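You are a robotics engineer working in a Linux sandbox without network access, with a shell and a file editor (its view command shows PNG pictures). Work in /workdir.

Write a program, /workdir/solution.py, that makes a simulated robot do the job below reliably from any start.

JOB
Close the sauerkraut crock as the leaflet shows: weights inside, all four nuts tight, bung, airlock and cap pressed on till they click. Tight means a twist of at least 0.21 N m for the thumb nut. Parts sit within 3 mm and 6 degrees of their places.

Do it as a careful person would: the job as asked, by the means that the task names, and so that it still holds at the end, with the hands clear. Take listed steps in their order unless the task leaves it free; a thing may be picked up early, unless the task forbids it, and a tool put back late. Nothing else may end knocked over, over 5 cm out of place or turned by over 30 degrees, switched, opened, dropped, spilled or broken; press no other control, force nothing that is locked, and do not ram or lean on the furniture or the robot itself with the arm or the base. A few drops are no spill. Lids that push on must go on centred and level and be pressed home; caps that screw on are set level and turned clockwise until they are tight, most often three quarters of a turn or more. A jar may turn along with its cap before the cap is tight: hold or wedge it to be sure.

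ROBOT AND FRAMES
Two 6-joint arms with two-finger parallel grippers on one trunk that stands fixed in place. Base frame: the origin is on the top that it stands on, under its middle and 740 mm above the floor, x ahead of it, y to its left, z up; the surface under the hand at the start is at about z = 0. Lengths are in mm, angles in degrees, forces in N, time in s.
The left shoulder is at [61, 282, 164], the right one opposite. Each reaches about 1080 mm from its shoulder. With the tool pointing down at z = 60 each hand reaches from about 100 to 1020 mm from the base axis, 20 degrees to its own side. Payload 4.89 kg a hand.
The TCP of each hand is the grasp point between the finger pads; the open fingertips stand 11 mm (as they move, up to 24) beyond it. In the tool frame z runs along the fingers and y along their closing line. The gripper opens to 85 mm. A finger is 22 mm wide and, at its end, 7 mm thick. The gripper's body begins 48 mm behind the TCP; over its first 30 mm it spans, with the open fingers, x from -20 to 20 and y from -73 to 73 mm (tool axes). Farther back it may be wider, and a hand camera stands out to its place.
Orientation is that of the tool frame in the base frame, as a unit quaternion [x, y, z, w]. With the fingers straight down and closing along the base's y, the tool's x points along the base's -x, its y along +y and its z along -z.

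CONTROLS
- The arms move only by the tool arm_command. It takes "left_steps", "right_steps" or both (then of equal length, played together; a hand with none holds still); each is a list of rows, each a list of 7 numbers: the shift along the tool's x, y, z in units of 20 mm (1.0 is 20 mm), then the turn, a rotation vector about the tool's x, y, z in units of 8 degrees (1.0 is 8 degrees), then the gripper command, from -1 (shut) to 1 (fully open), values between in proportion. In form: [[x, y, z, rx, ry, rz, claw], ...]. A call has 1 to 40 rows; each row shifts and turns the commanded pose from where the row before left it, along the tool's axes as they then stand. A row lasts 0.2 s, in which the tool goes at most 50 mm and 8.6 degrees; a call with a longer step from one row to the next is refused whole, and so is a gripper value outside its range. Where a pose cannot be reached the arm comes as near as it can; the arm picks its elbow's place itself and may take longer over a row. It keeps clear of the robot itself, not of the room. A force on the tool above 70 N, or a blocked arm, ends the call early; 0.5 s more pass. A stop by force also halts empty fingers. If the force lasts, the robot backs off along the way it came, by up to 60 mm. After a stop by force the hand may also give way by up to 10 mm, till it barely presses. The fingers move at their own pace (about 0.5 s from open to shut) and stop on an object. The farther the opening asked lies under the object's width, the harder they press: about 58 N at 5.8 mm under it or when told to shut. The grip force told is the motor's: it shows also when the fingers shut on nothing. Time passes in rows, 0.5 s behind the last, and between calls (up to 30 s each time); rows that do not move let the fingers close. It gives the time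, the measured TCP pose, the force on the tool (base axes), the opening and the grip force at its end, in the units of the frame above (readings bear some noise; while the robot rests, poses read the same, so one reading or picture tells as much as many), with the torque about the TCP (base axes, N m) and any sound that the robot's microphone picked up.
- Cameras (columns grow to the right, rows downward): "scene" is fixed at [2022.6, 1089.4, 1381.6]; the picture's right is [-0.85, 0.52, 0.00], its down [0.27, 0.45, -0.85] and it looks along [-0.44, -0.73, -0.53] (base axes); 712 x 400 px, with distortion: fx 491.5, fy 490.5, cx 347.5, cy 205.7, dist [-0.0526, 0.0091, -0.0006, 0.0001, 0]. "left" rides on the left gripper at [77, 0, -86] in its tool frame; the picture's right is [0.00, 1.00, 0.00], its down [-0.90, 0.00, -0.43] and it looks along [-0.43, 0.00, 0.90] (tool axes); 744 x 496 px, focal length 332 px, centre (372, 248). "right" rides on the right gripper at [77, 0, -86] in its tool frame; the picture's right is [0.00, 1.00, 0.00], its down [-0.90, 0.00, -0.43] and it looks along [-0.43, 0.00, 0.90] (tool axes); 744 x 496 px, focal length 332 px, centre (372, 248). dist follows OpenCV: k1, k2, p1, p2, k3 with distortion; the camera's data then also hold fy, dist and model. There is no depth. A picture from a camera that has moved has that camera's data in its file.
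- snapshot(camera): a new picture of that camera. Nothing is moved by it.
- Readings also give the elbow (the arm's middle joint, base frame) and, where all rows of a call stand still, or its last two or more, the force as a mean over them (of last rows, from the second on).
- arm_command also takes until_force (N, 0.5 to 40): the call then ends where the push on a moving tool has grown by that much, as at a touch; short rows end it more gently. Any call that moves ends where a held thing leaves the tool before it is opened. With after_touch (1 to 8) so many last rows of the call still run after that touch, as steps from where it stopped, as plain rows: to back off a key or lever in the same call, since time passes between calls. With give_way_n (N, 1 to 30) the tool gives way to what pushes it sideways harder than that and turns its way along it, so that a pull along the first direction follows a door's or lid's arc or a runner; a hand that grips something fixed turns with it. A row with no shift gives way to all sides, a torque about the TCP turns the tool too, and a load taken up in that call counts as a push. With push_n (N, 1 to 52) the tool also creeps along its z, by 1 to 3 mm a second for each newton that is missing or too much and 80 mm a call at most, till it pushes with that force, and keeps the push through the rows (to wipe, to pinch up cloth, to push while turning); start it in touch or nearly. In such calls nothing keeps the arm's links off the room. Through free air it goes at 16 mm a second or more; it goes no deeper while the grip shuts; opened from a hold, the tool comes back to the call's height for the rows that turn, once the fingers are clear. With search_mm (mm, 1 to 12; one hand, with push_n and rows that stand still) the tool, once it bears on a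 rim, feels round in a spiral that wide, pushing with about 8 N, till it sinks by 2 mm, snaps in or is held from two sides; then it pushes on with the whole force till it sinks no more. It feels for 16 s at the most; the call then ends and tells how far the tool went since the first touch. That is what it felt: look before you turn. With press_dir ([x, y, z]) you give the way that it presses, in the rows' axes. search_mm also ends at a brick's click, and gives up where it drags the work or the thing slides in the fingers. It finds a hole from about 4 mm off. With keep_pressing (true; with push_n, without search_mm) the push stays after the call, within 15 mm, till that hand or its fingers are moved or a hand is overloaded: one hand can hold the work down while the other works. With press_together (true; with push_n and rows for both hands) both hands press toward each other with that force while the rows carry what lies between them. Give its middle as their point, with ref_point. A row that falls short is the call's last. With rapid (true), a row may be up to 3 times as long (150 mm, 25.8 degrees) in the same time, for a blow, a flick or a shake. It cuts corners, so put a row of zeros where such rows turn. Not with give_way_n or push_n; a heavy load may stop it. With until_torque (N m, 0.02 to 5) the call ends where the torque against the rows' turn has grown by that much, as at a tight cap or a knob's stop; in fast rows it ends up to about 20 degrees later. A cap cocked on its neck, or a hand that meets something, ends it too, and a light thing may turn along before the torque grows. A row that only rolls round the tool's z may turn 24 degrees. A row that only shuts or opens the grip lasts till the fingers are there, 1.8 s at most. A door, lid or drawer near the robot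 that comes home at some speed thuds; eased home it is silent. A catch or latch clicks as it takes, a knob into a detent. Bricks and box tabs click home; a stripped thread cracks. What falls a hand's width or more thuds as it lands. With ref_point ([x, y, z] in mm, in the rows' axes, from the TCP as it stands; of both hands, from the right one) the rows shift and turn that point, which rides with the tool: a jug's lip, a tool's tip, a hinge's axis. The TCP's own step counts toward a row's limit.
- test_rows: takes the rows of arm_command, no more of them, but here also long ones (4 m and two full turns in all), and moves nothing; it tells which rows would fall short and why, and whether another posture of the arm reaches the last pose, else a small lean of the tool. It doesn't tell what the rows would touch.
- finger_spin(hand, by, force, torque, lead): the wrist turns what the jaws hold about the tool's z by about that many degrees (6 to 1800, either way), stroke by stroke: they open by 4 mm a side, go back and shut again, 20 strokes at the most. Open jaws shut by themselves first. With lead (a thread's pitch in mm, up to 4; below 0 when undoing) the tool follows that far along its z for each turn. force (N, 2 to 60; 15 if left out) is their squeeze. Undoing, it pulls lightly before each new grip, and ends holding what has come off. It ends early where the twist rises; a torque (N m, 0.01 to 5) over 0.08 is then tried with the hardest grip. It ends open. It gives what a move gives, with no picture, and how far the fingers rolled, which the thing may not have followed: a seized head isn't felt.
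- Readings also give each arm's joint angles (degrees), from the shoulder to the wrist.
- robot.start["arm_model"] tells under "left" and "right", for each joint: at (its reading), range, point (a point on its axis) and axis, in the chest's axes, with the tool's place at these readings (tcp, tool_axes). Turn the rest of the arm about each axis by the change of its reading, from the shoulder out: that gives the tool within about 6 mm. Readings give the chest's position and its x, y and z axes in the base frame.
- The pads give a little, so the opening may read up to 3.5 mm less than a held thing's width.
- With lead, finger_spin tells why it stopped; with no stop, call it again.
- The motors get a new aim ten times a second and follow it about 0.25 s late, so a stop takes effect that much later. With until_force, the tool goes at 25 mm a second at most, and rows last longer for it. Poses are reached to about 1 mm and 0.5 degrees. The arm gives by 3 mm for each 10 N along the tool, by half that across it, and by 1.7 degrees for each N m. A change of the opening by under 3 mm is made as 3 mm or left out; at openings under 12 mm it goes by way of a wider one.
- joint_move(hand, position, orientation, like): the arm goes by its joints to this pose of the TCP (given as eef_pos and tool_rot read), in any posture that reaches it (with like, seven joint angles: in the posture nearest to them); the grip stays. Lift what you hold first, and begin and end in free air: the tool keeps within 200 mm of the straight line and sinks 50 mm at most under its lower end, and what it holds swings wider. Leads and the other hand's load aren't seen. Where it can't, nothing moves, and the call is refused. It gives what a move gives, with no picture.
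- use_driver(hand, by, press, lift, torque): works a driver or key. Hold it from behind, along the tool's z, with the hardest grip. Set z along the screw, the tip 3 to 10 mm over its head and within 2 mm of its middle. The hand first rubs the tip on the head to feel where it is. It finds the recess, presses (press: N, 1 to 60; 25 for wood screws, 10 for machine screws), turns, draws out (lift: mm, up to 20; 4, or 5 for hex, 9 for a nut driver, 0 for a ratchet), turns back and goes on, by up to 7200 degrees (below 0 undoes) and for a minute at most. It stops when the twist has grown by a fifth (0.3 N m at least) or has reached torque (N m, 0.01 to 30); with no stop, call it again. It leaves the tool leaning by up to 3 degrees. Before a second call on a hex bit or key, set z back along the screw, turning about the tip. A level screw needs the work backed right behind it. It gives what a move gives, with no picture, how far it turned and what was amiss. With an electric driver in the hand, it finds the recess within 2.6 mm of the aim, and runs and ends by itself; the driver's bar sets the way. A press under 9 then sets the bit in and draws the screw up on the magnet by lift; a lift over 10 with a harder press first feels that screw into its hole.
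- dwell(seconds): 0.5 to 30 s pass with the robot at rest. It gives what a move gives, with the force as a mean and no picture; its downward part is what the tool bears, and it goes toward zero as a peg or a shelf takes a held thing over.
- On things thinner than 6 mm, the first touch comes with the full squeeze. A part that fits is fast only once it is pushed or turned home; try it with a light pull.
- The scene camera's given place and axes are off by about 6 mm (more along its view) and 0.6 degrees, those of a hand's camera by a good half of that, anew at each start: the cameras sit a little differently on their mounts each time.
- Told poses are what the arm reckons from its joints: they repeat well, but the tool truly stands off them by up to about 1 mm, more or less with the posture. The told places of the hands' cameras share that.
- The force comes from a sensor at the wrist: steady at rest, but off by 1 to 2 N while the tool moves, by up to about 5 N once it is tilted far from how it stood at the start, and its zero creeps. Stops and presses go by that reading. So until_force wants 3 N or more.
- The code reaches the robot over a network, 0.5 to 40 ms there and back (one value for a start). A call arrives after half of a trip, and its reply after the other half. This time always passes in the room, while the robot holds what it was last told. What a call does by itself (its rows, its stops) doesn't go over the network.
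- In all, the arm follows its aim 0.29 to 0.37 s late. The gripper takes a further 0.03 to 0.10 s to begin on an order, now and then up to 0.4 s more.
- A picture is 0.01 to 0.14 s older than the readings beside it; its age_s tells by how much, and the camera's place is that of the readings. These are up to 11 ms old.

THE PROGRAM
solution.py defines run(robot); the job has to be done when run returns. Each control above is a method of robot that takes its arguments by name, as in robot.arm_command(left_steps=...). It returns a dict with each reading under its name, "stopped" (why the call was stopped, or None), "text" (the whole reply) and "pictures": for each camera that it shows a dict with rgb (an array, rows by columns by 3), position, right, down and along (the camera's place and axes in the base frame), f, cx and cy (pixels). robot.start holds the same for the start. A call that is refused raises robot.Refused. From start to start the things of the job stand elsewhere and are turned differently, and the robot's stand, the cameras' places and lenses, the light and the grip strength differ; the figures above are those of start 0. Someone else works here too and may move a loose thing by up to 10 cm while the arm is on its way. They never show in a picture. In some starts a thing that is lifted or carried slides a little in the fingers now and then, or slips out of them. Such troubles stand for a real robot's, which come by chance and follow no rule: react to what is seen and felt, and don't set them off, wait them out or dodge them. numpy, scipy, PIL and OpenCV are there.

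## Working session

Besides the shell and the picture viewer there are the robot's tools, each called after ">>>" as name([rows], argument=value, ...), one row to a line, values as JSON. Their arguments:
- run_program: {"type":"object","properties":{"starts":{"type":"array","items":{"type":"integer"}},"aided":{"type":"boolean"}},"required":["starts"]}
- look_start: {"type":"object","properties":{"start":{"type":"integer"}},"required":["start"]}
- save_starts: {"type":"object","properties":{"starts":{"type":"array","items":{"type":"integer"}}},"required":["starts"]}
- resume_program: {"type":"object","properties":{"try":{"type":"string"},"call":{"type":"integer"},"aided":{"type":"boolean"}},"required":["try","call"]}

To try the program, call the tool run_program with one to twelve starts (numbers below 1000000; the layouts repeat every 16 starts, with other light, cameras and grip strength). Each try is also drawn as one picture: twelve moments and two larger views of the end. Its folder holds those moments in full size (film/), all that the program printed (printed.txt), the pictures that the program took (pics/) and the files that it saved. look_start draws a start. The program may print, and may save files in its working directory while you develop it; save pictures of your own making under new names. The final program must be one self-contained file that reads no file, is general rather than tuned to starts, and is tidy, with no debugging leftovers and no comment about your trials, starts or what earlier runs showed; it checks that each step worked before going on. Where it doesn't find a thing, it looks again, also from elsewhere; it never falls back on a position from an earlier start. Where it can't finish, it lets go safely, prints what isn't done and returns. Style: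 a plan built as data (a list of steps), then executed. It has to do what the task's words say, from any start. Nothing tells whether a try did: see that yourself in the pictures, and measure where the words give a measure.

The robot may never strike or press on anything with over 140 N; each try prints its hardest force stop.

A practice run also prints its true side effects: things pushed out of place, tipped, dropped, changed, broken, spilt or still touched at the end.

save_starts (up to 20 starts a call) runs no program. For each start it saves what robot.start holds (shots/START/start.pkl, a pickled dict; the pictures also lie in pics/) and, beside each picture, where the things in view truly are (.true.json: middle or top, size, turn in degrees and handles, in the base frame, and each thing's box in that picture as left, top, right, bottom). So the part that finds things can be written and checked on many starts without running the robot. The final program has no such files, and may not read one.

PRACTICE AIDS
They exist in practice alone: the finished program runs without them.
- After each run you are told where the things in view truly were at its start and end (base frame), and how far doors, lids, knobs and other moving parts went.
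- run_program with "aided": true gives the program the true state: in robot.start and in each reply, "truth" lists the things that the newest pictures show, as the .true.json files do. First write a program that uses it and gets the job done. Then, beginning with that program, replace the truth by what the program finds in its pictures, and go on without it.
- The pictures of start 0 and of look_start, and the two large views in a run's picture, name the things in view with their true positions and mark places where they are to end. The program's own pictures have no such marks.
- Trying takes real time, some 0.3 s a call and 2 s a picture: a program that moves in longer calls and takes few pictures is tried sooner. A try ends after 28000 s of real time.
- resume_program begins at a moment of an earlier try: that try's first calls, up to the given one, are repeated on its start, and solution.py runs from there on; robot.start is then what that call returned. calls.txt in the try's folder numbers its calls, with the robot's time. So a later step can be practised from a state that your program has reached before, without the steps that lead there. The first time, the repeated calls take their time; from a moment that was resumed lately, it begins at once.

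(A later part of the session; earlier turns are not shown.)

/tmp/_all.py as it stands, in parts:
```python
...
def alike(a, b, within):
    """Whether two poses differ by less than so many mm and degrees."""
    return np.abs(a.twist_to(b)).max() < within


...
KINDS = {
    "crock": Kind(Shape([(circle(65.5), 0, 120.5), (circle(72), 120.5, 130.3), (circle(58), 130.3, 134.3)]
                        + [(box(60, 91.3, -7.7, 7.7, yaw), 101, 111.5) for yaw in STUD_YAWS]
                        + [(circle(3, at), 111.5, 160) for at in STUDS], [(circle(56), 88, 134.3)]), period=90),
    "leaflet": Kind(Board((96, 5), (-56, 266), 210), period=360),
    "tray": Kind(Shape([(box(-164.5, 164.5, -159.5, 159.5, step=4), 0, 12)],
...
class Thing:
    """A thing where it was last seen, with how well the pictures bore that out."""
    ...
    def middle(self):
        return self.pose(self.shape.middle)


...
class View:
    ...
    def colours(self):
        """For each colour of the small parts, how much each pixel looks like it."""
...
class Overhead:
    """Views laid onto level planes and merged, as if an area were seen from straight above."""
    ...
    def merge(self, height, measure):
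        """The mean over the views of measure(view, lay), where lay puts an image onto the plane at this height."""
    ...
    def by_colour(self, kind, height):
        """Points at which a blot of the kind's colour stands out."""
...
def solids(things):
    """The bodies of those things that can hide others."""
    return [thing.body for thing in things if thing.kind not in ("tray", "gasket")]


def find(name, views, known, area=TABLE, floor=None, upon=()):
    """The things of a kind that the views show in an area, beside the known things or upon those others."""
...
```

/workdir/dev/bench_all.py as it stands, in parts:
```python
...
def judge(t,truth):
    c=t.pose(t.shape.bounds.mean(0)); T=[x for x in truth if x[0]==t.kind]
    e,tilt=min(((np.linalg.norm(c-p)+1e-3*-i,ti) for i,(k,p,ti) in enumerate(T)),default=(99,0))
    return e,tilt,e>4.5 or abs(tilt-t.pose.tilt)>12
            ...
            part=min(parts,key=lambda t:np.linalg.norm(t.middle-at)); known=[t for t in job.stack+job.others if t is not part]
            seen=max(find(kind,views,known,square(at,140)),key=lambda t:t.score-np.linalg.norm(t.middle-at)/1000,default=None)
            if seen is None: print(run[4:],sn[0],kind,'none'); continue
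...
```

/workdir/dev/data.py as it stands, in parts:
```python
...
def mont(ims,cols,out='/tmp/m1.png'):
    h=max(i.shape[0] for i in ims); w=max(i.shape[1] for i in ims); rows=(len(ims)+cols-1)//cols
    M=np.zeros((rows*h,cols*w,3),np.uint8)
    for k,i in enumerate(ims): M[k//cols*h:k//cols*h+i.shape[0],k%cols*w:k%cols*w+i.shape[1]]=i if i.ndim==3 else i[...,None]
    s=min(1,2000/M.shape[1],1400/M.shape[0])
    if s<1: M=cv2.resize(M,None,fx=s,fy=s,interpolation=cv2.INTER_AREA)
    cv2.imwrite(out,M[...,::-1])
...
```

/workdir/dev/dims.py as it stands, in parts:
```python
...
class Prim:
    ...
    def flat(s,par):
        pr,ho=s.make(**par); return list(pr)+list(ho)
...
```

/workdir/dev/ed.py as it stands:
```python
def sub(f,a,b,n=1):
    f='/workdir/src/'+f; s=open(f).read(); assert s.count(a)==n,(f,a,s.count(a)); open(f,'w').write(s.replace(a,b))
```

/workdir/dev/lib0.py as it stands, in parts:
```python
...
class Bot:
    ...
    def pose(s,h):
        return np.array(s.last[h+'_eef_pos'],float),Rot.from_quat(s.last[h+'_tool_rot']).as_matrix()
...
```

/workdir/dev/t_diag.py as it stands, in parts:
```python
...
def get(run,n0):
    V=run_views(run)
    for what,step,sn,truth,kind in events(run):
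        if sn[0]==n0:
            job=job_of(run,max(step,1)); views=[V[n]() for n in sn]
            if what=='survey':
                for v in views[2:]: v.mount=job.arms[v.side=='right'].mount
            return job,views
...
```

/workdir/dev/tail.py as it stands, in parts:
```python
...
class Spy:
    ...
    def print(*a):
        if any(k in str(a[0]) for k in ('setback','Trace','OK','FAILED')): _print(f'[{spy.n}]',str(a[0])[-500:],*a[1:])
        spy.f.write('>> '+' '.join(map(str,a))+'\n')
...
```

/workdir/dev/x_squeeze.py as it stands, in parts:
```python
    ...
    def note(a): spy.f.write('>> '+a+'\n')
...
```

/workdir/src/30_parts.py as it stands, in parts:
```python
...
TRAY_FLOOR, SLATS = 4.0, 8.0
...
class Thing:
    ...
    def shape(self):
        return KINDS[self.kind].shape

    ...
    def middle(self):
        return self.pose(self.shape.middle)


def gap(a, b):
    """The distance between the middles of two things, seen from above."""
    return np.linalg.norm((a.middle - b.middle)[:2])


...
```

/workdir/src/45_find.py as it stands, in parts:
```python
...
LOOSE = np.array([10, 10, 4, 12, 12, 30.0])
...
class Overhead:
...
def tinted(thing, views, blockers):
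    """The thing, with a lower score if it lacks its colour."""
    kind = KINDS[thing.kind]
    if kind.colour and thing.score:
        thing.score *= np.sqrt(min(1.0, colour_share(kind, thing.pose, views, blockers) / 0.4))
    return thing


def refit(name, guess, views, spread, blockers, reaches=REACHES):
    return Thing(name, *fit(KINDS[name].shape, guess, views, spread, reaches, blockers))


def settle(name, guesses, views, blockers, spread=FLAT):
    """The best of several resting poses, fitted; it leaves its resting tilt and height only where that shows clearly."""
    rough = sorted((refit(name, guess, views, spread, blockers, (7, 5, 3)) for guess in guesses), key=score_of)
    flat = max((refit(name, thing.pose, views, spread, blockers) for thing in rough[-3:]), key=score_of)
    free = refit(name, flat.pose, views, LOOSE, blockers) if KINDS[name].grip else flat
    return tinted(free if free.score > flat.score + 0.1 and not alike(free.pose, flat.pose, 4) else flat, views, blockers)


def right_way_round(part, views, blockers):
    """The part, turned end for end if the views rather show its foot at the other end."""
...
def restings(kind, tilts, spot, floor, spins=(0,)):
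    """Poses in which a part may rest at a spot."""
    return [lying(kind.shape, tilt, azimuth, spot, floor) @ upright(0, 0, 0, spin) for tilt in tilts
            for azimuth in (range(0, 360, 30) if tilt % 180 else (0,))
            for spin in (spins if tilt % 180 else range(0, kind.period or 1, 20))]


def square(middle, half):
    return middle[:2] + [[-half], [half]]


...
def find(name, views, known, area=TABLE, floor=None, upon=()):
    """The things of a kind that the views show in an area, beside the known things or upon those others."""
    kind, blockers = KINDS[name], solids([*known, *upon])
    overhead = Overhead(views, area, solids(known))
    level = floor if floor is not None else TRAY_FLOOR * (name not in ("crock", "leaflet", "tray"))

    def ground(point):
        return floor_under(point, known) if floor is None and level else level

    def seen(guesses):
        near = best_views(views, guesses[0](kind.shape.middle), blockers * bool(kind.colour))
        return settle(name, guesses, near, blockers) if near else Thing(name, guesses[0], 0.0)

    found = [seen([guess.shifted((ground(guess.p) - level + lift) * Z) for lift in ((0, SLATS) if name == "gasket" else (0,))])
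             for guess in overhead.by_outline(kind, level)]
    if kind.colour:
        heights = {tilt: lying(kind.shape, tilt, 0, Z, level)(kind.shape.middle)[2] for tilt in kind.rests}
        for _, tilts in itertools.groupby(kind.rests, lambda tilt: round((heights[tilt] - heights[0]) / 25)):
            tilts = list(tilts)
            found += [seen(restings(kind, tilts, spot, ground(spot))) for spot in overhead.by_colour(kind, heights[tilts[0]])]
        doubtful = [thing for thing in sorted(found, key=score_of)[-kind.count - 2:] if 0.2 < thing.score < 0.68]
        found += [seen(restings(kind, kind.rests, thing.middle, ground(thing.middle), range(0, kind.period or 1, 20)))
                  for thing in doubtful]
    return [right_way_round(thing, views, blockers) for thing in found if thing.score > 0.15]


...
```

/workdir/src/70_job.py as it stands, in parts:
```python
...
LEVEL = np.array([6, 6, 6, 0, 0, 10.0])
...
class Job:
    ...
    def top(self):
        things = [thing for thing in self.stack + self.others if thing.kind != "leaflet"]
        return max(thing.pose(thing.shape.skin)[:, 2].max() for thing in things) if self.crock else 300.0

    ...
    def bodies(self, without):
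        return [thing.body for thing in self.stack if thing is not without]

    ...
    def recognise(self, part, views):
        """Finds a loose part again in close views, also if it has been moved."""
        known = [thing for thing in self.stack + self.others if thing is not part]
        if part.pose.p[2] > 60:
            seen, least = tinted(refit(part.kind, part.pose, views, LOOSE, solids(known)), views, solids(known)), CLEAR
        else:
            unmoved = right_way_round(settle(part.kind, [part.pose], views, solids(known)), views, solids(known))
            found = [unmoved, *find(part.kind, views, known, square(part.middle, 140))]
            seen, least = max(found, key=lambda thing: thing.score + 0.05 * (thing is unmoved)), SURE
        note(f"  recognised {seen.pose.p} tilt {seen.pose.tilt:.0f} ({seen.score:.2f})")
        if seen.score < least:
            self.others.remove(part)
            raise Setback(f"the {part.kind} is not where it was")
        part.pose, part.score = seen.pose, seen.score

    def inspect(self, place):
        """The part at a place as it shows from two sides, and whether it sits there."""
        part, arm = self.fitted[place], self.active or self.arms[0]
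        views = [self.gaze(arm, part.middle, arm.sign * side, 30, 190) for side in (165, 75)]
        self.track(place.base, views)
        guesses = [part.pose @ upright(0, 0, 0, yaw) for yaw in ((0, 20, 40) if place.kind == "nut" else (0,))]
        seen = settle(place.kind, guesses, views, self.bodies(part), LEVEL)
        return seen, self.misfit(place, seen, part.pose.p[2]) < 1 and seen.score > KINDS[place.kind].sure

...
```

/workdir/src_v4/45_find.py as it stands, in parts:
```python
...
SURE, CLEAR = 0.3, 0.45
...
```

```bash
cd /workdir/dev; export OMP_NUM_THREADS=1; python3 - <<'EOF'
from ed import sub
F='45_find.py'
sub(F,'''        doubtful = [thing for thing in sorted(found, key=score_of)[-kind.count - 2:] if 0.2 < thing.score < 0.68]
        found += [seen(restings(kind, kind.rests, thing.middle, ground(thing.middle), range(0, kind.period or 1, 20)))
                  for thing in doubtful]
    return [right_way_round(thing, views, blockers) for thing in found if thing.score > 0.15]
''','''        found += [seen(restings(kind, kind.rests, thing.middle, ground(thing.middle), range(0, kind.period or 1, 20)))
                  for thing in distinct(found)[:kind.count + 2] if thing.score < 0.68]
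    return [right_way_round(thing, views, blockers) for thing in distinct(found)]
''')
sub(F,'''def square(''','''def distinct(things):
    """The likelier of several sightings, best first and one to a place."""
    things = sorted((thing for thing in things if thing.score > 0.18), key=score_of, reverse=True)
    return [thing for i, thing in enumerate(things) if all(gap(thing, better) > 20 for better in things[:i])]


def square(''')
sub(F,'''    return tinted(free if free.score > flat.score + 0.1 and not alike(free.pose, flat.pose, 4) else flat, views, blockers)
''','''    sunken = free.heights.min() < min(flat.heights.min(), TRAY_FLOOR) - 3.5
    better = free.score > flat.score + 0.1 and not alike(free.pose, flat.pose, 4) and not sunken
    return tinted(free if better else flat, views, blockers)
''')
sub('30_parts.py','''        return self.pose(self.shape.middle)
''','''        return self.pose(self.shape.middle)

    @property
    def heights(self):
        return self.pose(self.shape.skin)[:, 2]
''')
sub('70_job.py',"max(thing.pose(thing.shape.skin)[:, 2].max() for thing in things)","max(thing.heights.max() for thing in things)")
EOF
(python3 bench_all.py survey 025_start{53,61} > /tmp/a1.txt 2>&1 ) &  python3 bench_all.py rec 025_start{53,61,63,57,59} > /tmp/a2.txt 2>&1; wait; cat /tmp/a1.txt /tmp/a2.txt
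```

```text
start53 4 38s ['bung e=1 tilt 68/68 s=0.53'] 
start53 125 38s ['nut e=2 tilt 43/43 s=0.64', 'bung e=2 tilt 180/180 s=0.59'] 
start53 269 19s ['BAD bung e=5 tilt 180/180 s=0.32'] 
start53 316 19s ['bung e=2 tilt 90/90 s=0.47'] 
start53 391 7s [] 
start53 441 10s [] 
start61 4 33s [] 
start61 97 32s ['nut e=0 tilt 180/180 s=0.59'] 
start61 185 36s ['nut e=0 tilt 180/180 s=0.59'] 
start61 243 38s ['BAD nut e=6 tilt 0/180 s=0.37'] 
start53 104 bung e=0 tilt 68/68 s=0.76 [-0.9  0.1  0.4]
start53 199 nut e=2 tilt 45/43 s=0.83 [-0.3 -0.7  0.7]
start53 203 nut e=0 tilt 43/43 s=0.79 [-0.3 -0.6  0.7]
start53 255 bung e=1 tilt 180/180 s=0.56 [ 0. -0. -1.]
start53 291 bung e=1 tilt 180/180 s=0.58 [-0.  0. -1.]
start53 308 BAD bung e=24 tilt 90/180 s=0.24 [ 0.1  1.  -0. ]
start53 338 BAD bung e=105 tilt 90/180 s=0.37 [-0. -1. -0.]
start53 342 BAD bung e=68 tilt 90/180 s=0.27 [ 0.1  1.  -0. ]
start53 413 BAD cup e=95 tilt 0/90 s=0.22 [ 0. -0.  1.]
start53 463 cup none
start61 235 nut none
start61 265 nut e=0 tilt 180/180 s=0.66 [ 0. -0. -1.]
start63 283 BAD cup e=25 tilt 90/90 s=0.26 [-1.   0.3 -0. ]
start63 325 float e=2 tilt 90/89 s=0.75 [-1.   0.1  0. ]
start63 342 float e=2 tilt 90/89 s=0.73 [0. 1. 0.]
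start63 346 float e=2 tilt 90/89 s=0.79 [0. 1. 0.]
start63 350 float e=1 tilt 90/89 s=0.75 [0. 1. 0.]
start63 354 float e=2 tilt 90/89 s=0.80 [0. 1. 0.]
start63 384 float e=2 tilt 90/89 s=0.75 [0. 1. 0.]
start63 388 float e=2 tilt 90/89 s=0.82 [0. 1. 0.]
start63 405 float e=1 tilt 90/89 s=0.77 [-1. -0.  0.]
start57 244 nut e=1 tilt 43/43 s=0.63 [ 0.  -0.7  0.7]
start59 147 nut e=1 tilt 90/90 s=0.73 [ 1.  -0.2 -0. ]
start59 335 float e=1 tilt 90/89 s=0.79 [ 0.  1. -0.]
```

```bash
cd /workdir/dev; export OMP_NUM_THREADS=1; cat > t_diag3.py <<'EOF'
exec(open('t_diag.py').read().split("if __name__")[0])
ims=[]
for run,n0,name,at in (('025_start53',338,'bung',(541,297,20)),('025_start53',342,'bung',(541,297,20)),('025_start53',308,'bung',(541,297,20)),('025_start63',283,'cup',(459,353,21)),('025_start53',463,'cup',(483,460,21)),('025_start53',413,'cup',(485,462,21))):
    job,views=get(run,n0); K=KINDS[name]; known=[t for t in job.stack+job.others if t.kind!=name]; at=np.array(at,float)
    print(run,n0,[(t.middle.round(),round(t.pose.tilt),round(t.score,2)) for t in find(name,views,known,square(at,140))])
    o=Overhead(views,square(at,140),solids(known)); print('  ',o.by_colour(K,at[2]))
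    b=o.merge(at[2],lambda view,lay:lay(view.colours[K.colour]))
    ims+=[cv2.resize(v.rgb,(450,300)) for v in views]+[cv2.resize(np.uint8(255*views[1].colours['pale']),(450,300)),cv2.resize(np.uint8(255*b.clip(0,1)),(300,300))]
mont(ims,4)
EOF
python3 t_diag3.py
```

```text
025_start53 338 [(array([633., 221.,  20.]), 90, np.float64(0.39)), (array([595., 223.,  20.]), 90, np.float64(0.32)), (array([555., 308.,  19.]), 68, np.float64(0.2))]
   [array([553., 305.]), array([643., 225.]), array([511., 199.])]
025_start53 342 [(array([654., 231.,  20.]), 90, np.float64(0.32)), (array([572., 234.,  20.]), 90, np.float64(0.27)), (array([461., 236.,  20.]), 90, np.float64(0.21))]
   [array([461., 239.]), array([643., 233.]), array([573., 235.]), array([559., 305.])]
025_start53 308 [(array([645., 231.,  19.]), 68, np.float64(0.28)), (array([657., 313.,  17.]), 0, np.float64(0.27)), (array([532., 272.,  20.]), 90, np.float64(0.24)), (array([526., 322.,  20.]), 90, np.float64(0.2))]
   [array([429., 301.]), array([625., 241.]), array([533., 267.]), array([631., 307.]), array([601., 307.]), array([525., 327.])]
025_start63 283 [(array([568., 393.,  54.]), 180, np.float64(0.2)), (array([425., 359.,  21.]), 90, np.float64(0.26)), (array([378., 394.,  48.]), 0, np.float64(0.22)), (array([542., 392.,  52.]), 0, np.float64(0.18))]
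   [array([429., 363.]), array([559., 387.])]
025_start53 463 [(array([397., 498.,  48.]), 0, np.float64(0.19))]
   [array([585., 498.]), array([439., 498.])]
025_start53 413 []
   [array([583., 486.]), array([437., 430.])]
```

View /tmp/m1.png

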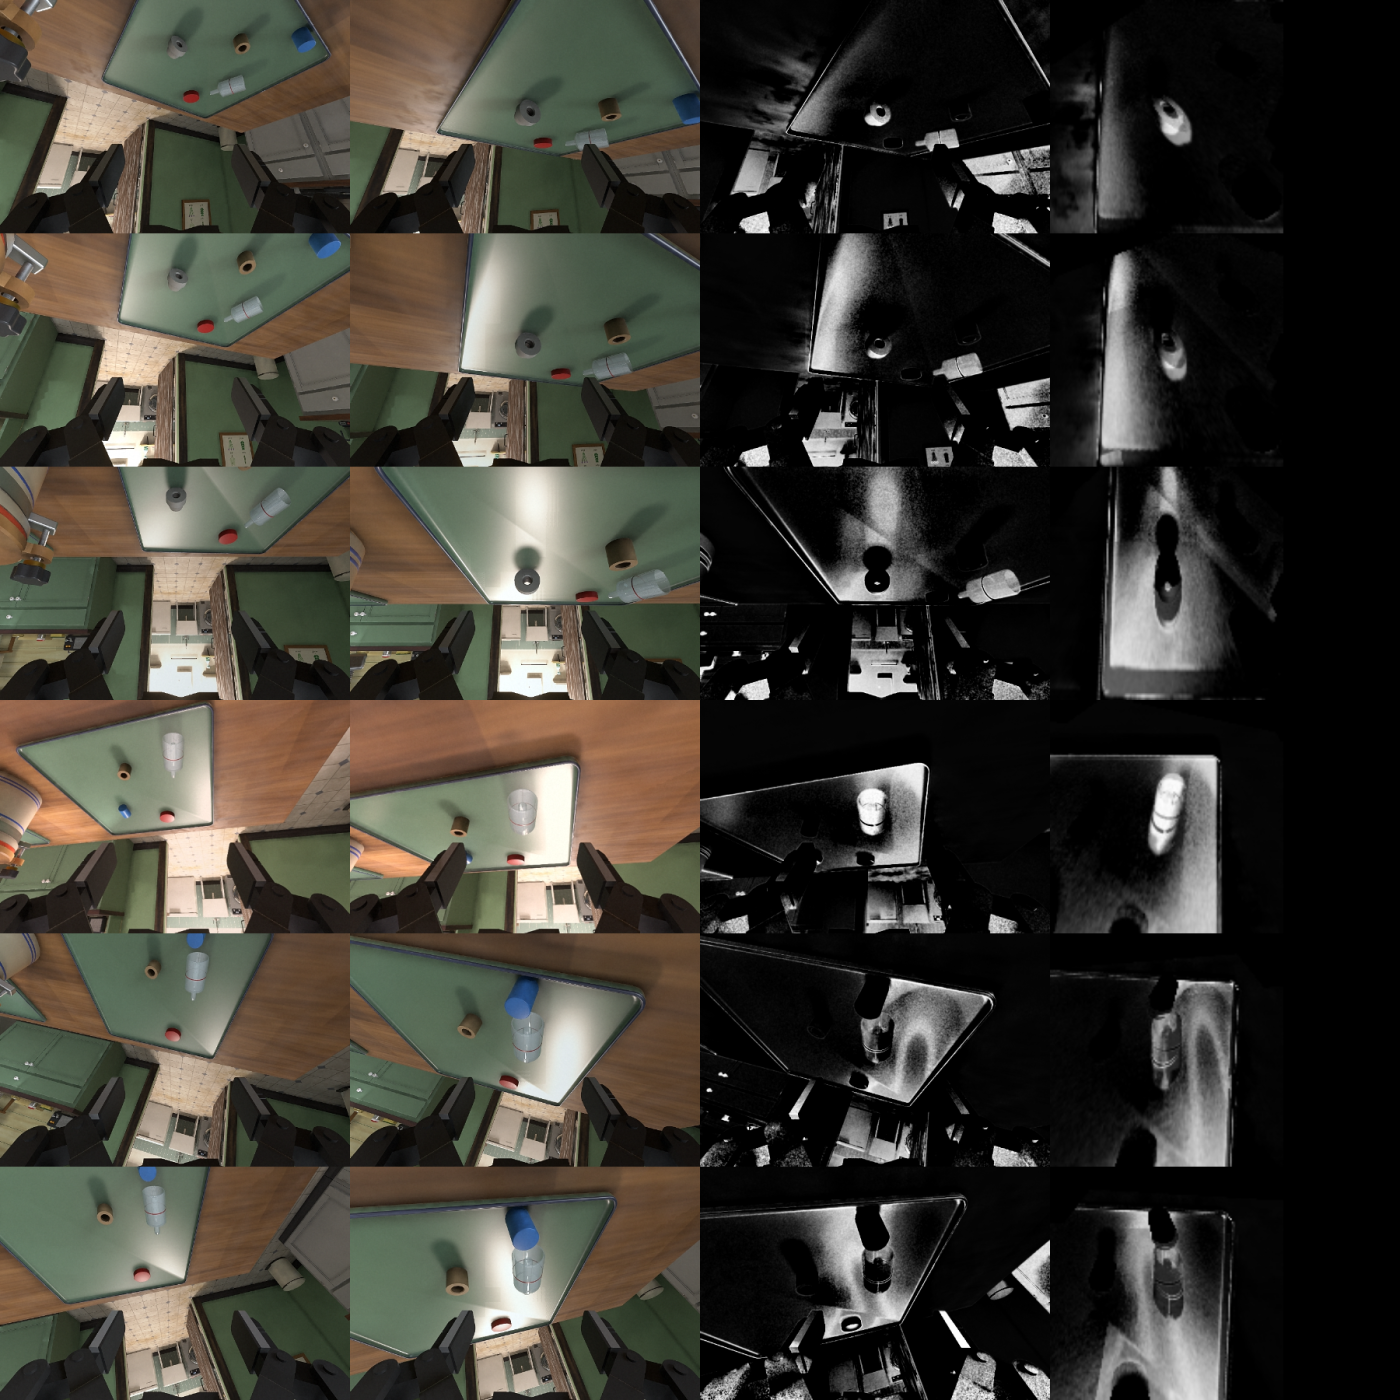

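```bash
cd /workdir/dev; export OMP_NUM_THREADS=1; python3 - <<'EOF'
from ed import sub
F='45_find.py'
sub(F,"    return tinted(free if better else flat, views, blockers)\n","    return free if better else flat\n")
sub(F,'''        return settle(name, guesses, near, blockers) if near else Thing(name, guesses[0], 0.0)
''','''        if not near:
            return Thing(name, guesses[0], 0.0)
        return tinted(right_way_round(settle(name, guesses, near, blockers), views, blockers), near, blockers)
''')
sub(F,"    return [right_way_round(thing, views, blockers) for thing in distinct(found)]\n","    return distinct(found)\n")
J='70_job.py'
s=open('/workdir/src/'+J).read(); a=s.index('        if part.pose.p[2] > 60:'); b=s.index('        note(f"  recognised')
sub(J,s[a:b],'''        blockers, on_crock = solids(known), part.pose.p[2] > 60
        if on_crock:
            seen = tinted(refit(part.kind, part.pose, views, LOOSE, blockers), views, blockers)
        else:
            seen = right_way_round(settle(part.kind, [part.pose], views, blockers), views, blockers)
            found = find(part.kind, views, known, square(part.middle, 140))
            if found and found[0].score > max(seen.score + 0.05, CLEAR):
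                seen = found[0]
''')
sub(J,"        if seen.score < least:","        if seen.score < (CLEAR if on_crock else SURE):")
sub(J,"seen = settle(place.kind, guesses, views, self.bodies(part), LEVEL)","seen = tinted(settle(place.kind, guesses, views, self.bodies(part), LEVEL), views, self.bodies(part))")
s=open('bench_all.py').read(); a=s.index("            seen=max(find(kind"); 
s=s[:a]+'''            was=part.middle; nt=judge(part,truth)[0]; known=[t for t in job.stack+job.others if t is not part]; u=settle(kind,[part.pose],views,solids(known)).score
            if np.linalg.norm(was-at)>70: continue
            try: job.recognise(part,views)
            except Setback: print(run[4:],sn[0],kind,f'LOST unmoved {u:.2f}'); continue
            seen=part; e,tilt,bad=judge(seen,truth); mv=np.linalg.norm(seen.middle-was)
            if bad or u<0.5 or mv>8: print(run[4:],sn[0],f'{"BAD "*int(bad)}{kind} e={e:.0f} tilt {seen.pose.tilt:.0f}/{tilt:.0f} unmoved {u:.2f} s={seen.score:.2f} moved {mv:.0f} t {time.time()-t0:.0f}',flush=True)
'''
open('bench_all.py','w').write(s)
EOF
export ONLY=cap,float,nut,cup,bung,weight,gasket,lid; (timeout 570 python3 bench_all.py rec 025_start{48,50,53,54,57,59,61,63} 021_start{46,47} > /tmp/a1.txt 2>&1 ) &  timeout 570 python3 bench_all.py rec 021_start{33,34,35,36,38,39,40,42,43,44} > /tmp/a2.txt 2>&1; wait; cat /tmp/a1.txt /tmp/a2.txt
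```

```text
start53 255 bung e=1 tilt 180/180 unmoved 0.27 s=0.55 moved 7 t 2
start53 291 bung e=1 tilt 180/180 unmoved 0.21 s=0.57 moved 6 t 5
start53 308 bung LOST unmoved 0.22
start53 338 bung LOST unmoved 0.22
start53 342 bung LOST unmoved 0.23
start53 383 BAD cup e=24 tilt 93/90 unmoved 0.39 s=0.60 moved 85 t 4
start59 293 cup e=1 tilt 90/90 unmoved 0.49 s=0.49 moved 1 t 3
start61 235 nut LOST unmoved 0.17
start63 283 cup e=0 tilt 90/90 unmoved 0.48 s=0.48 moved 1 t 5
start63 342 float e=2 tilt 90/89 unmoved 0.40 s=0.73 moved 4 t 1
start63 346 float e=2 tilt 90/89 unmoved 0.28 s=0.79 moved 3 t 1
start63 350 float e=2 tilt 90/89 unmoved 0.41 s=0.75 moved 4 t 1
start63 354 float e=2 tilt 90/89 unmoved 0.28 s=0.80 moved 3 t 1
start63 384 float e=2 tilt 90/89 unmoved 0.39 s=0.75 moved 3 t 1
start63 388 float e=2 tilt 90/89 unmoved 0.31 s=0.82 moved 3 t 1
start46 460 cup e=3 tilt 90/90 unmoved 0.40 s=0.40 moved 1 t 2
start47 427 cup e=1 tilt 90/90 unmoved 0.42 s=0.42 moved 2 t 4
start47 456 cup e=1 tilt 90/90 unmoved 0.44 s=0.44 moved 3 t 4
start47 485 cup e=1 tilt 90/90 unmoved 0.43 s=0.43 moved 2 t 4
start47 514 cup e=1 tilt 90/90 unmoved 0.44 s=0.44 moved 2 t 4
start47 543 cup e=1 tilt 90/90 unmoved 0.44 s=0.44 moved 2 t 4
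start33 679 float e=1 tilt 0/0 unmoved 0.03 s=0.81 moved 59 t 1
start35 422 cup e=1 tilt 90/90 unmoved 0.40 s=0.40 moved 3 t 2
start38 200 nut e=1 tilt 0/0 unmoved 0.06 s=0.82 moved 63 t 5
```

```bash
cd /workdir; ls; wc -l src/*.py; cat dev/build.py
```

```text
dev
pics
runs
shots
solution.py
src
src_v0
src_v1
src_v2
src_v3
src_v4
src_v5
start0
   99 src/10_geometry.py
  147 src/20_shapes.py
  173 src/30_parts.py
  177 src/40_fit.py
  208 src/45_find.py
  217 src/50_arm.py
  138 src/60_room.py
  503 src/70_job.py
   50 src/80_plan.py
 1712 total
"""build.py [final] | [stop=N] [resume=runs/xxx:step]"""
import sys,glob,pickle
code=''.join(open(f).read() for f in sorted(glob.glob('/workdir/src/*.py')))
A=dict(a.split('=') if '=' in a else (a,1) for a in sys.argv[1:])
if 'final' in A: code=''.join(l for l in code.splitlines(True) if not l.lstrip().startswith('note('))
else:
    res=None
    if 'resume' in A:
        d,st=A['resume'].split(':'); res=(f'/workdir/runs/{d}/state.pkl',int(st)); print('resume at call',pickle.load(open(res[0],'rb'))[int(st)][0])
    code+=f"\nRESUME={res!r}\nSTOP={A.get('stop')}\n"+open('/workdir/dev/tail.py').read()
    if 'extra' in A: code+=open(A['extra']).read()
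compile(code,'solution.py','exec'); open('/workdir/solution.py','w').write(code); print(len(code.split('\n')),'lines')
```

```bash
cd /workdir; cat src/10_geometry.py src/20_shapes.py src/30_parts.py
```

```text
import contextlib
import functools
import itertools
import operator
import re
from dataclasses import dataclass

import cv2
import numpy as np
from scipy import fft, ndimage
from scipy.spatial import cKDTree, distance
from scipy.spatial.transform import Rotation

# ---------------------------------------------------------------- geometry

X, Y, Z = np.eye(3)
first_of, score_of = operator.itemgetter(0), operator.attrgetter("score")


def unit(v):
    return v / np.maximum(np.linalg.norm(v, axis=-1, keepdims=True), 1e-12)


def turn(axis, degrees=1.0):
    """Rotation matrix of the rotation vector axis * degrees."""
    return Rotation.from_rotvec(np.radians(degrees) * np.asarray(axis, float)).as_matrix()


def rotvec(matrix):
    return np.degrees(Rotation.from_matrix(matrix).as_rotvec())


def angle(a, b):
    return float(np.degrees(np.arctan2(np.linalg.norm(np.cross(a, b)), np.dot(a, b))))


def swing(a, b):
    """The smallest rotation that takes direction a to direction b."""
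    axis = np.cross(a, b)
    if np.linalg.norm(axis) < 1e-9:
        axis = np.cross(a, X if abs(a[0]) < 0.9 else Y)
    return turn(unit(axis), angle(a, b))


def wrap(degrees, period=360.0):
    return (degrees + period / 2) % period - period / 2


def heading(degrees):
    return turn(Z, degrees)[:, 0]


class Pose:
    """A rigid frame: position p in mm and axes R (as columns)."""

    def __init__(self, p=(0, 0, 0), R=np.eye(3)):
        self.p, self.R = np.array(p, float), np.array(R, float)

    def __matmul__(self, other):
        return Pose(self.p + self.R @ other.p, self.R @ other.R)

    def __call__(self, points):
        return np.asarray(points, float) @ self.R.T + self.p

    def inv(self):
        return Pose(-self.R.T @ self.p, self.R.T)

    def shifted(self, by):
        return Pose(self.p + by, self.R)

    def nudged(self, twist):
        """Shifted by twist[:3] (mm) and turned about its own origin by twist[3:] (degrees)."""
        return Pose(self.p + twist[:3], turn(twist[3:]) @ self.R)

    def twist_to(self, other):
        return np.r_[other.p - self.p, rotvec(other.R @ self.R.T)]

    @property
    def axis(self):
        return self.R[:, 2]

    @property
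    def yaw(self):
        return float(np.degrees(np.arctan2(self.R[1, 0], self.R[0, 0])))

    @property
    def tilt(self):
        return angle(self.axis, Z)


def alike(a, b, within):
    """Whether two poses differ by less than so many mm and degrees."""
    return np.abs(a.twist_to(b)).max() < within


def upright(x, y, z, yaw=0.0):
    return Pose((x, y, z), turn(Z, yaw))


# ---------------------------------------------------------------- shapes

def circle(radius, at=(0, 0), lobes=0, depth=0.0):
    a = np.linspace(0, 2 * np.pi, int(np.clip(5 * radius, 24, 144)), endpoint=False)
    r = radius - depth * (1 - np.cos(lobes * a)) / 2
    return np.c_[r * np.cos(a), r * np.sin(a)] + at[:2]


def polygon(corners, step=1.5):
    corners = np.asarray(corners, float)
    sides = []
    for a, b in zip(corners, np.roll(corners, -1, 0)):
        n = max(1, round(np.linalg.norm(b - a) / step))
        sides.append(a + (np.arange(n)[:, None] + 0.5) / n * (b - a))
    return np.vstack(sides)


def box(x0, x1, y0, y1, yaw=0.0, step=1.5):
    return polygon([(x0, y0), (x1, y0), (x1, y1), (x0, y1)], step) @ turn(Z, yaw)[:2, :2].T


def half_disc(radius, gap):
    a = np.linspace(np.arcsin(gap / radius), np.pi - np.arcsin(gap / radius), 100)
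    return polygon(np.c_[radius * np.cos(a), radius * np.sin(a)])


def stack(outline, heights):
    return np.vstack([np.c_[outline, np.full(len(outline), z)] for z in heights])


class Shape:
    """A solid made of upright prisms (outline, foot, top), less holes bored from above, whose edges may be too faint to see."""

    CELL = 0.5

    def __init__(self, prisms, holes=(), faint=False):
        reach = max(np.abs(outline).max() for outline, _, _ in prisms) + 2
        self.half = int(reach / self.CELL)
        self.foot = np.full((2 * self.half + 1,) * 2, np.inf, np.float32)
        self.top = -self.foot
        for outline, z0, z1 in prisms:
            cells = self._cells(outline)
            self.foot[cells] = np.minimum(self.foot[cells], z0)
            self.top[cells] = np.maximum(self.top[cells], z1)
        for outline, z0, _ in holes:
            self.top[self._cells(outline)] = z0
        self.core = cv2.dilate(self.foot, np.ones((3, 3))) + 0.2, cv2.erode(self.top, np.ones((3, 3))) - 0.2
        self.walls = [self._wall(*p) for p in prisms] + [self._wall(o[::-1], a, b) for o, a, b in holes if not faint]
        self.rims = np.concatenate([self._rim(wall, end) for wall in self.walls for end in (0, 1)], axis=1)
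        self.pieces = [stack(outline, heights) for outline, *heights in prisms]
        self.bounds = np.array([np.vstack(self.pieces).min(0), np.vstack(self.pieces).max(0)])
        tops = np.concatenate([self._rim(wall, 1) for wall in self.walls], axis=1)
        self.crown = tops[:, ~self.hides(tops[0], 1e4 * Z)]
        cells = 6 * np.argwhere((self.top > self.foot)[::6, ::6])
        self.skin = np.vstack([np.c_[(cells - self.half) * self.CELL, self.top[tuple(cells.T)]]]
                              + [stack(o, np.linspace(z0, z1, 2 + int((z1 - z0) / 3))) for o, z0, z1 in (*prisms, *holes)])
        self.middle = self.skin.mean(0)

    def _cells(self, outline):
        mask = np.zeros(self.foot.shape, np.uint8)
        cv2.fillPoly(mask, [np.int32((outline[:, ::-1] / self.CELL + self.half) * 16)], 1, shift=4)
        return mask > 0

    @staticmethod
    def _wall(outline, z0, z1):
        along = unit(np.roll(outline, -1, 0) - np.roll(outline, 1, 0))
        flat = np.zeros(len(outline))
        return np.c_[outline, flat], np.c_[along, flat], np.c_[along[:, 1], -along[:, 0], flat], z0, z1

    def _rim(self, wall, end):
        points, along, out, *heights = wall
        points = points + heights[end] * Z
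        within = points + (0.2 - 0.4 * end) * Z
        free = self.inside(within - 0.8 * out) & ~self.inside(within + 0.8 * out)
        return np.array([points[free], along[free]])

    def inside(self, points, well=False):
        foot, top = self.core if well else (self.foot, self.top)
        cell = np.clip(np.rint(points[..., :2] / self.CELL) + self.half, 0, 2 * self.half).astype(int)
        cell, z = (cell[..., 0], cell[..., 1]), points[..., 2]
        return (z > foot[cell]) & (z < top[cell])

    def hides(self, points, eye):
        """Whether the solid stands between each point and the eye, both in its own frame."""
        ray = unit(eye - points) + 1e-9
        cuts = (self.bounds[:, None] - points) / ray
        near = np.maximum(cuts.min(0).max(1), 1.0)
        far = np.minimum(cuts.max(0).min(1), np.linalg.norm(eye - points, axis=1))
        hit = near < far
        steps = near[hit, None] + (far - near)[hit, None] * np.linspace(0, 1, 40) ** 1.5
        hit[hit] = self.inside(points[hit, None] + steps[..., None] * ray[hit, None], well=True).any(1)
        return hit

    def contour(self, eye):
        """Points and directions of the edges that show from the eye, in the solid's own frame."""
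        points, along = [self.rims[0]], [self.rims[1]]
        for outline, _, out, z0, z1 in self.walls:
            facing = ((eye - outline) * out).sum(1) > 0
            ends = np.flatnonzero(facing != np.roll(facing, 1))
            heights = np.arange(z0 + 1, z1 - 0.5, 1.2)[:, None, None]
            side, outward = outline[ends] + heights * Z, 0.8 * out[ends]
            points.append(side[~self.inside(side + outward) & self.inside(side - outward)])
            along.append(np.tile(Z, (len(points[-1]), 1)))
        points, along = np.vstack(points), np.vstack(along)
        shown = ~self.hides(points, eye) & (np.abs((unit(eye - points) * along).sum(1)) < 0.97)
        return points[shown], along[shown]


class Squashed:
    """The edges of a soft shape that is pressed to a share of its width along one direction."""

    def __init__(self, shape, across, share):
        self.shape, self.scale = shape, np.eye(3) - (1 - share) * np.outer(across, across)

    def contour(self, eye):
        points, along = self.shape.contour(np.linalg.solve(self.scale, eye))
        return points @ self.scale, unit(along @ self.scale)


class Lines:
    """Straight edges that always show, given by their ends."""

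    def __init__(self, ends, step):
        ends = np.array(list(ends), float)
        counts = [2 + int(np.linalg.norm(b - a) / step) for a, b in ends]
        self.points = np.vstack([np.linspace(a, b, n) for (a, b), n in zip(ends, counts)])
        self.along = np.repeat(unit(ends[:, 1] - ends[:, 0]), counts, axis=0)

    def contour(self, eye):
        return self.points, self.along


class Board(Lines):
    """A sloping sheet, given by the (x, z) of its foot and of its top."""

    def __init__(self, foot, top, half_width):
        corners = [(x, side * half_width, z) for (x, z), side in zip((foot, foot, top, top), (-1, 1, 1, -1))]
        super().__init__(zip(corners, np.roll(corners, -1, 0)), 4.0)
        self.crown = np.array([self.points, unit(self.along * [1, 1, 0])])
        self.crown[0, :, 2] = np.where(self.points[:, 2] > (foot[1] + top[1]) / 2, top[1], foot[1])
        self.skin = np.linspace(np.linspace(*corners[:2], 70), np.linspace(*corners[:1:-1], 70), 50).reshape(-1, 3)
        self.pieces, self.middle = [np.array(corners, float)], self.points.mean(0)

    def hides(self, points, eye):
        return np.zeros(len(points), bool)


# ---------------------------------------------------------------- the things on the table

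TABLE = np.array([(250.0, -640.0), (760.0, 680.0)])
BACK_OF_TABLE = np.array([(90.0, -400.0), (400.0, 400.0)])
TRAY_FLOOR, SLATS = 4.0, 8.0
SURE, CLEAR = 0.3, 0.42
LABEL_HEIGHTS = (48, 66)
STUD_YAWS = (45, 225, 135, 315)
STUDS = [84.0 * heading(yaw) for yaw in STUD_YAWS]


@dataclass(frozen=True)
class Grip:
    """Where the pads take a part: they close across width, and reach down to one of the lows, best first.

    On a soft part they close no further than squeeze.
    """
    width: float
    lows: tuple
    leans: tuple = (0, 15, 30, 45, 60, 90, 120, 135, 150)
    offset: float = 0.0
    spins: int = 12
    squeeze: float = 0.0

    @property
    def opening(self):
        return self.width + 10


@dataclass(frozen=True)
class Kind:
    """A kind of thing. It looks the same after a turn by period; rests are the tilts at which it can lie.

    A round part that looks much the same end for end is told by its foot: a mouth or stem (radius, length).
    """
    shape: object
    count: int = 1
    period: float = 0.0
    colour: str = ""
    translucent: bool = False
    rests: tuple = (0,)
    foot: tuple = ()
    grip: Grip = None

    @property
    def sure(self):
        """The score from which a close view bears a pose out; solid parts with a colour show best."""
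        return CLEAR if self.colour and not self.translucent else SURE


KINDS = {
    "crock": Kind(Shape([(circle(65.5), 0, 120.5), (circle(72), 120.5, 130.3), (circle(58), 130.3, 134.3)]
                        + [(box(60, 91.3, -7.7, 7.7, yaw), 101, 111.5) for yaw in STUD_YAWS]
                        + [(circle(3, at), 111.5, 160) for at in STUDS], [(circle(56), 88, 134.3)]), period=90),
    "leaflet": Kind(Board((96, 5), (-56, 266), 210), period=360),
    "tray": Kind(Shape([(box(-164.5, 164.5, -159.5, 159.5, step=4), 0, 12)],
                       [(box(-160, 160, -155, 155, step=4), TRAY_FLOOR, 12)]), count=2, period=180),
    "stand": Kind(Shape([(circle(11), 0, 22)], [(circle(6), 0, 22)])),
    "weight": Kind(Shape([(half_disc(52.8, 2.2), 0, 17), (box(-19.7, 19.7, 16.3, 29.7), 17, 35)]),
                   count=2, period=360, grip=Grip(14, (21,), (0, 15), offset=23, spins=1)),
    "gasket": Kind(Shape([(circle(71), 0, 7)], [(circle(60.7), 0, 7)]), grip=Grip(11, (1.5, 4.8), (0, 15), offset=66, spins=24)),
    "lid": Kind(Shape([(circle(73.2), 0, 12), (circle(20.8), 12, 30)] + [(circle(12, at), 0, 12) for at in STUDS]
                      + [(box(70, 80, -10.5, 10.5, yaw), 0, 12) for yaw in STUD_YAWS],
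                      [(circle(12.1), 0, 30)] + [(circle(4, at), 0, 12) for at in STUDS]),
                period=90, grip=Grip(42, (15,), (0, 15, 30))),
    "cap": Kind(Shape([(circle(20.4), 0, 11.5)]), colour="red", rests=(0, 90), foot=(17, 1), grip=Grip(41, (2.5,))),
    "float": Kind(Shape([(circle(10.9), 0, 31.4)]), colour="blue", rests=(0, 90), foot=(7.5, 1), grip=Grip(22, (23,))),
    "nut": Kind(Shape([(circle(9), 0, 6.7), (circle(14.7, lobes=6, depth=2.8), 6.7, 20)]), count=4, period=60,
                colour="dark", rests=(0, 43, 90, 180), grip=Grip(30, (8,))),
    "cup": Kind(Shape([(circle(4.8), 0, 25), (circle(16.8), 25, 49), (circle(16.8), 50.4, 76)],
                      [(circle(14.7), 27, 76)], faint=True),
                colour="pale", translucent=True, rests=(90, 0), foot=(4.8, 23.5), grip=Grip(34, (42, 30, 18))),
    "bung": Kind(Shape([(circle(10.6), 0, 13), (circle(16), 13, 23)], [(circle(5.2), 0, 23)]),
                 colour="pale", rests=(0, 68, 90, 180), grip=Grip(32, (14,), squeeze=25)),
}


@dataclass(eq=False)
class Thing:
    """A thing where it was last seen, with how well the pictures bore that out."""
    kind: str
    pose: Pose
    score: float = 1.0

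    @property
    def shape(self):
        return KINDS[self.kind].shape

    @property
    def body(self):
        return self.shape, self.pose

    @property
    def middle(self):
        return self.pose(self.shape.middle)

    @property
    def heights(self):
        return self.pose(self.shape.skin)[:, 2]


def gap(a, b):
    """The distance between the middles of two things, seen from above."""
    return np.linalg.norm((a.middle - b.middle)[:2])


def floor_under(point, things):
    """The height of the table or tray under a point."""
    trays = [thing for thing in things if thing.kind == "tray"]
    return TRAY_FLOOR * any(tray.shape.inside(tray.pose.inv()(np.r_[point[:2], 1.0])) for tray in trays)


def lying(shape, tilt, azimuth, at, floor):
    """The pose of a shape that rests on the floor with its middle over a point."""
    R = turn(Z, azimuth) @ turn(Y, tilt)
    lowest = (np.vstack(shape.pieces) @ R[2]).min()
    return Pose(np.r_[at[:2] - (R @ shape.middle)[:2], floor - lowest], R)


# ---------------------------------------------------------------- the gripper

FULL_OPENING, PAD_HALF = 85.0, 11.0
PAD_EDGES = Lines([[(x0, side * y0, z0), (x1, side * y1, z1)] for side in (1, -1) for x0, y0, z0, x1, y1, z1 in (
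    (11, 43.74, -24, 11, 43.74, 4), (11, 48.94, -24, 11, 48.94, 4), (11, 44.5, 6.8, 11, 48, 6.8),
    (11, 44.5, -27, 11, 48, -27), (-10.4, 42.2, -24, -10.4, 42.2, 4), (-5, 42.2, 9.7, 5, 42.2, 9.7))], 0.6)
SIDEWAYS = Pose(R=np.array([Y, Z, X]).T)


def finger_reach(width):
    """How far the fingertips stand beyond the TCP at this opening."""
    return np.sqrt(57.0 ** 2 - (width / 2 - 5.5) ** 2) - 32.6


@functools.cache
def gripper_shape(width):
    """What of the gripper can hide things from its camera; its frame in the tool's is SIDEWAYS."""
    half, tip = width / 2, finger_reach(width)
    prisms = [(polygon([(-42, -110), (42, -110), (42, -80), (20, -46), (-20, -46), (-42, -80)]), -21, 21)]
    link = [(half - 2, tip - 36), (half + 28, tip - 36), (76, -76), (4, -76)]
    for side in (1, -1):
        prisms += [(box(half - 0.5, half + 8.5, tip - 38, tip + 1) * [side, 1], -12, 12),
                   (box(half + 7, half + 16, tip - 40, tip - 6) * [side, 1], -8, 8),
                   (polygon(link) * [side, 1], -20, 20)]
    return Shape(prisms)


@functools.cache
def gripper_balls(width):
    """Balls (x, y, z, radius) in the tool frame that cover the gripper, from its fingertips back."""
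    half, tip = width / 2, finger_reach(width)
    balls = [(x, side * (half + y), tip - 2, 2) for x in (-9, 0, 9) for y in (2, 5.5) for side in (1, -1)]
    for side in (1, -1):
        balls += [(x, side * (half + 4), tip - z, 4.5) for x in (-7, 0, 7) for z in (8, 15, 22, 30)]
        balls += [(0, side * (half + 9), tip - z, 8) for z in (14, 22, 30)]
        for x in (-7, 7):
            balls += list(np.linspace((x, side * (half + 10), tip - 43, 13), (x, side * 12, -78, 13), 4))
            balls += list(np.linspace((x, side * (half + 22), tip - 49, 11), (x, side * 62, -74, 11), 5))
        balls += [(0, side * 22, -86, 23)]
    balls += [(0, 0, -68, 25), (0, 0, -118, 47), (0, 0, -140, 46), (0, 0, -165, 46), (0, 0, -190, 46)]
    balls += [(-43, 0, -93, 24), (-43, 0, -112, 24), (81, 0, -99, 29), (55, 0, -113, 17)]
    return np.array(balls, float)


def load_balls(part, hold):
    """Points of a held part in the tool's frame, as balls without a radius."""
    points = hold.inv()(part.shape.skin[::len(part.shape.skin) // 90])
    return np.c_[points, np.zeros(len(points))]


def placed(balls, pose):
    return np.c_[pose(balls[:, :3]), balls[:, 3]]
```

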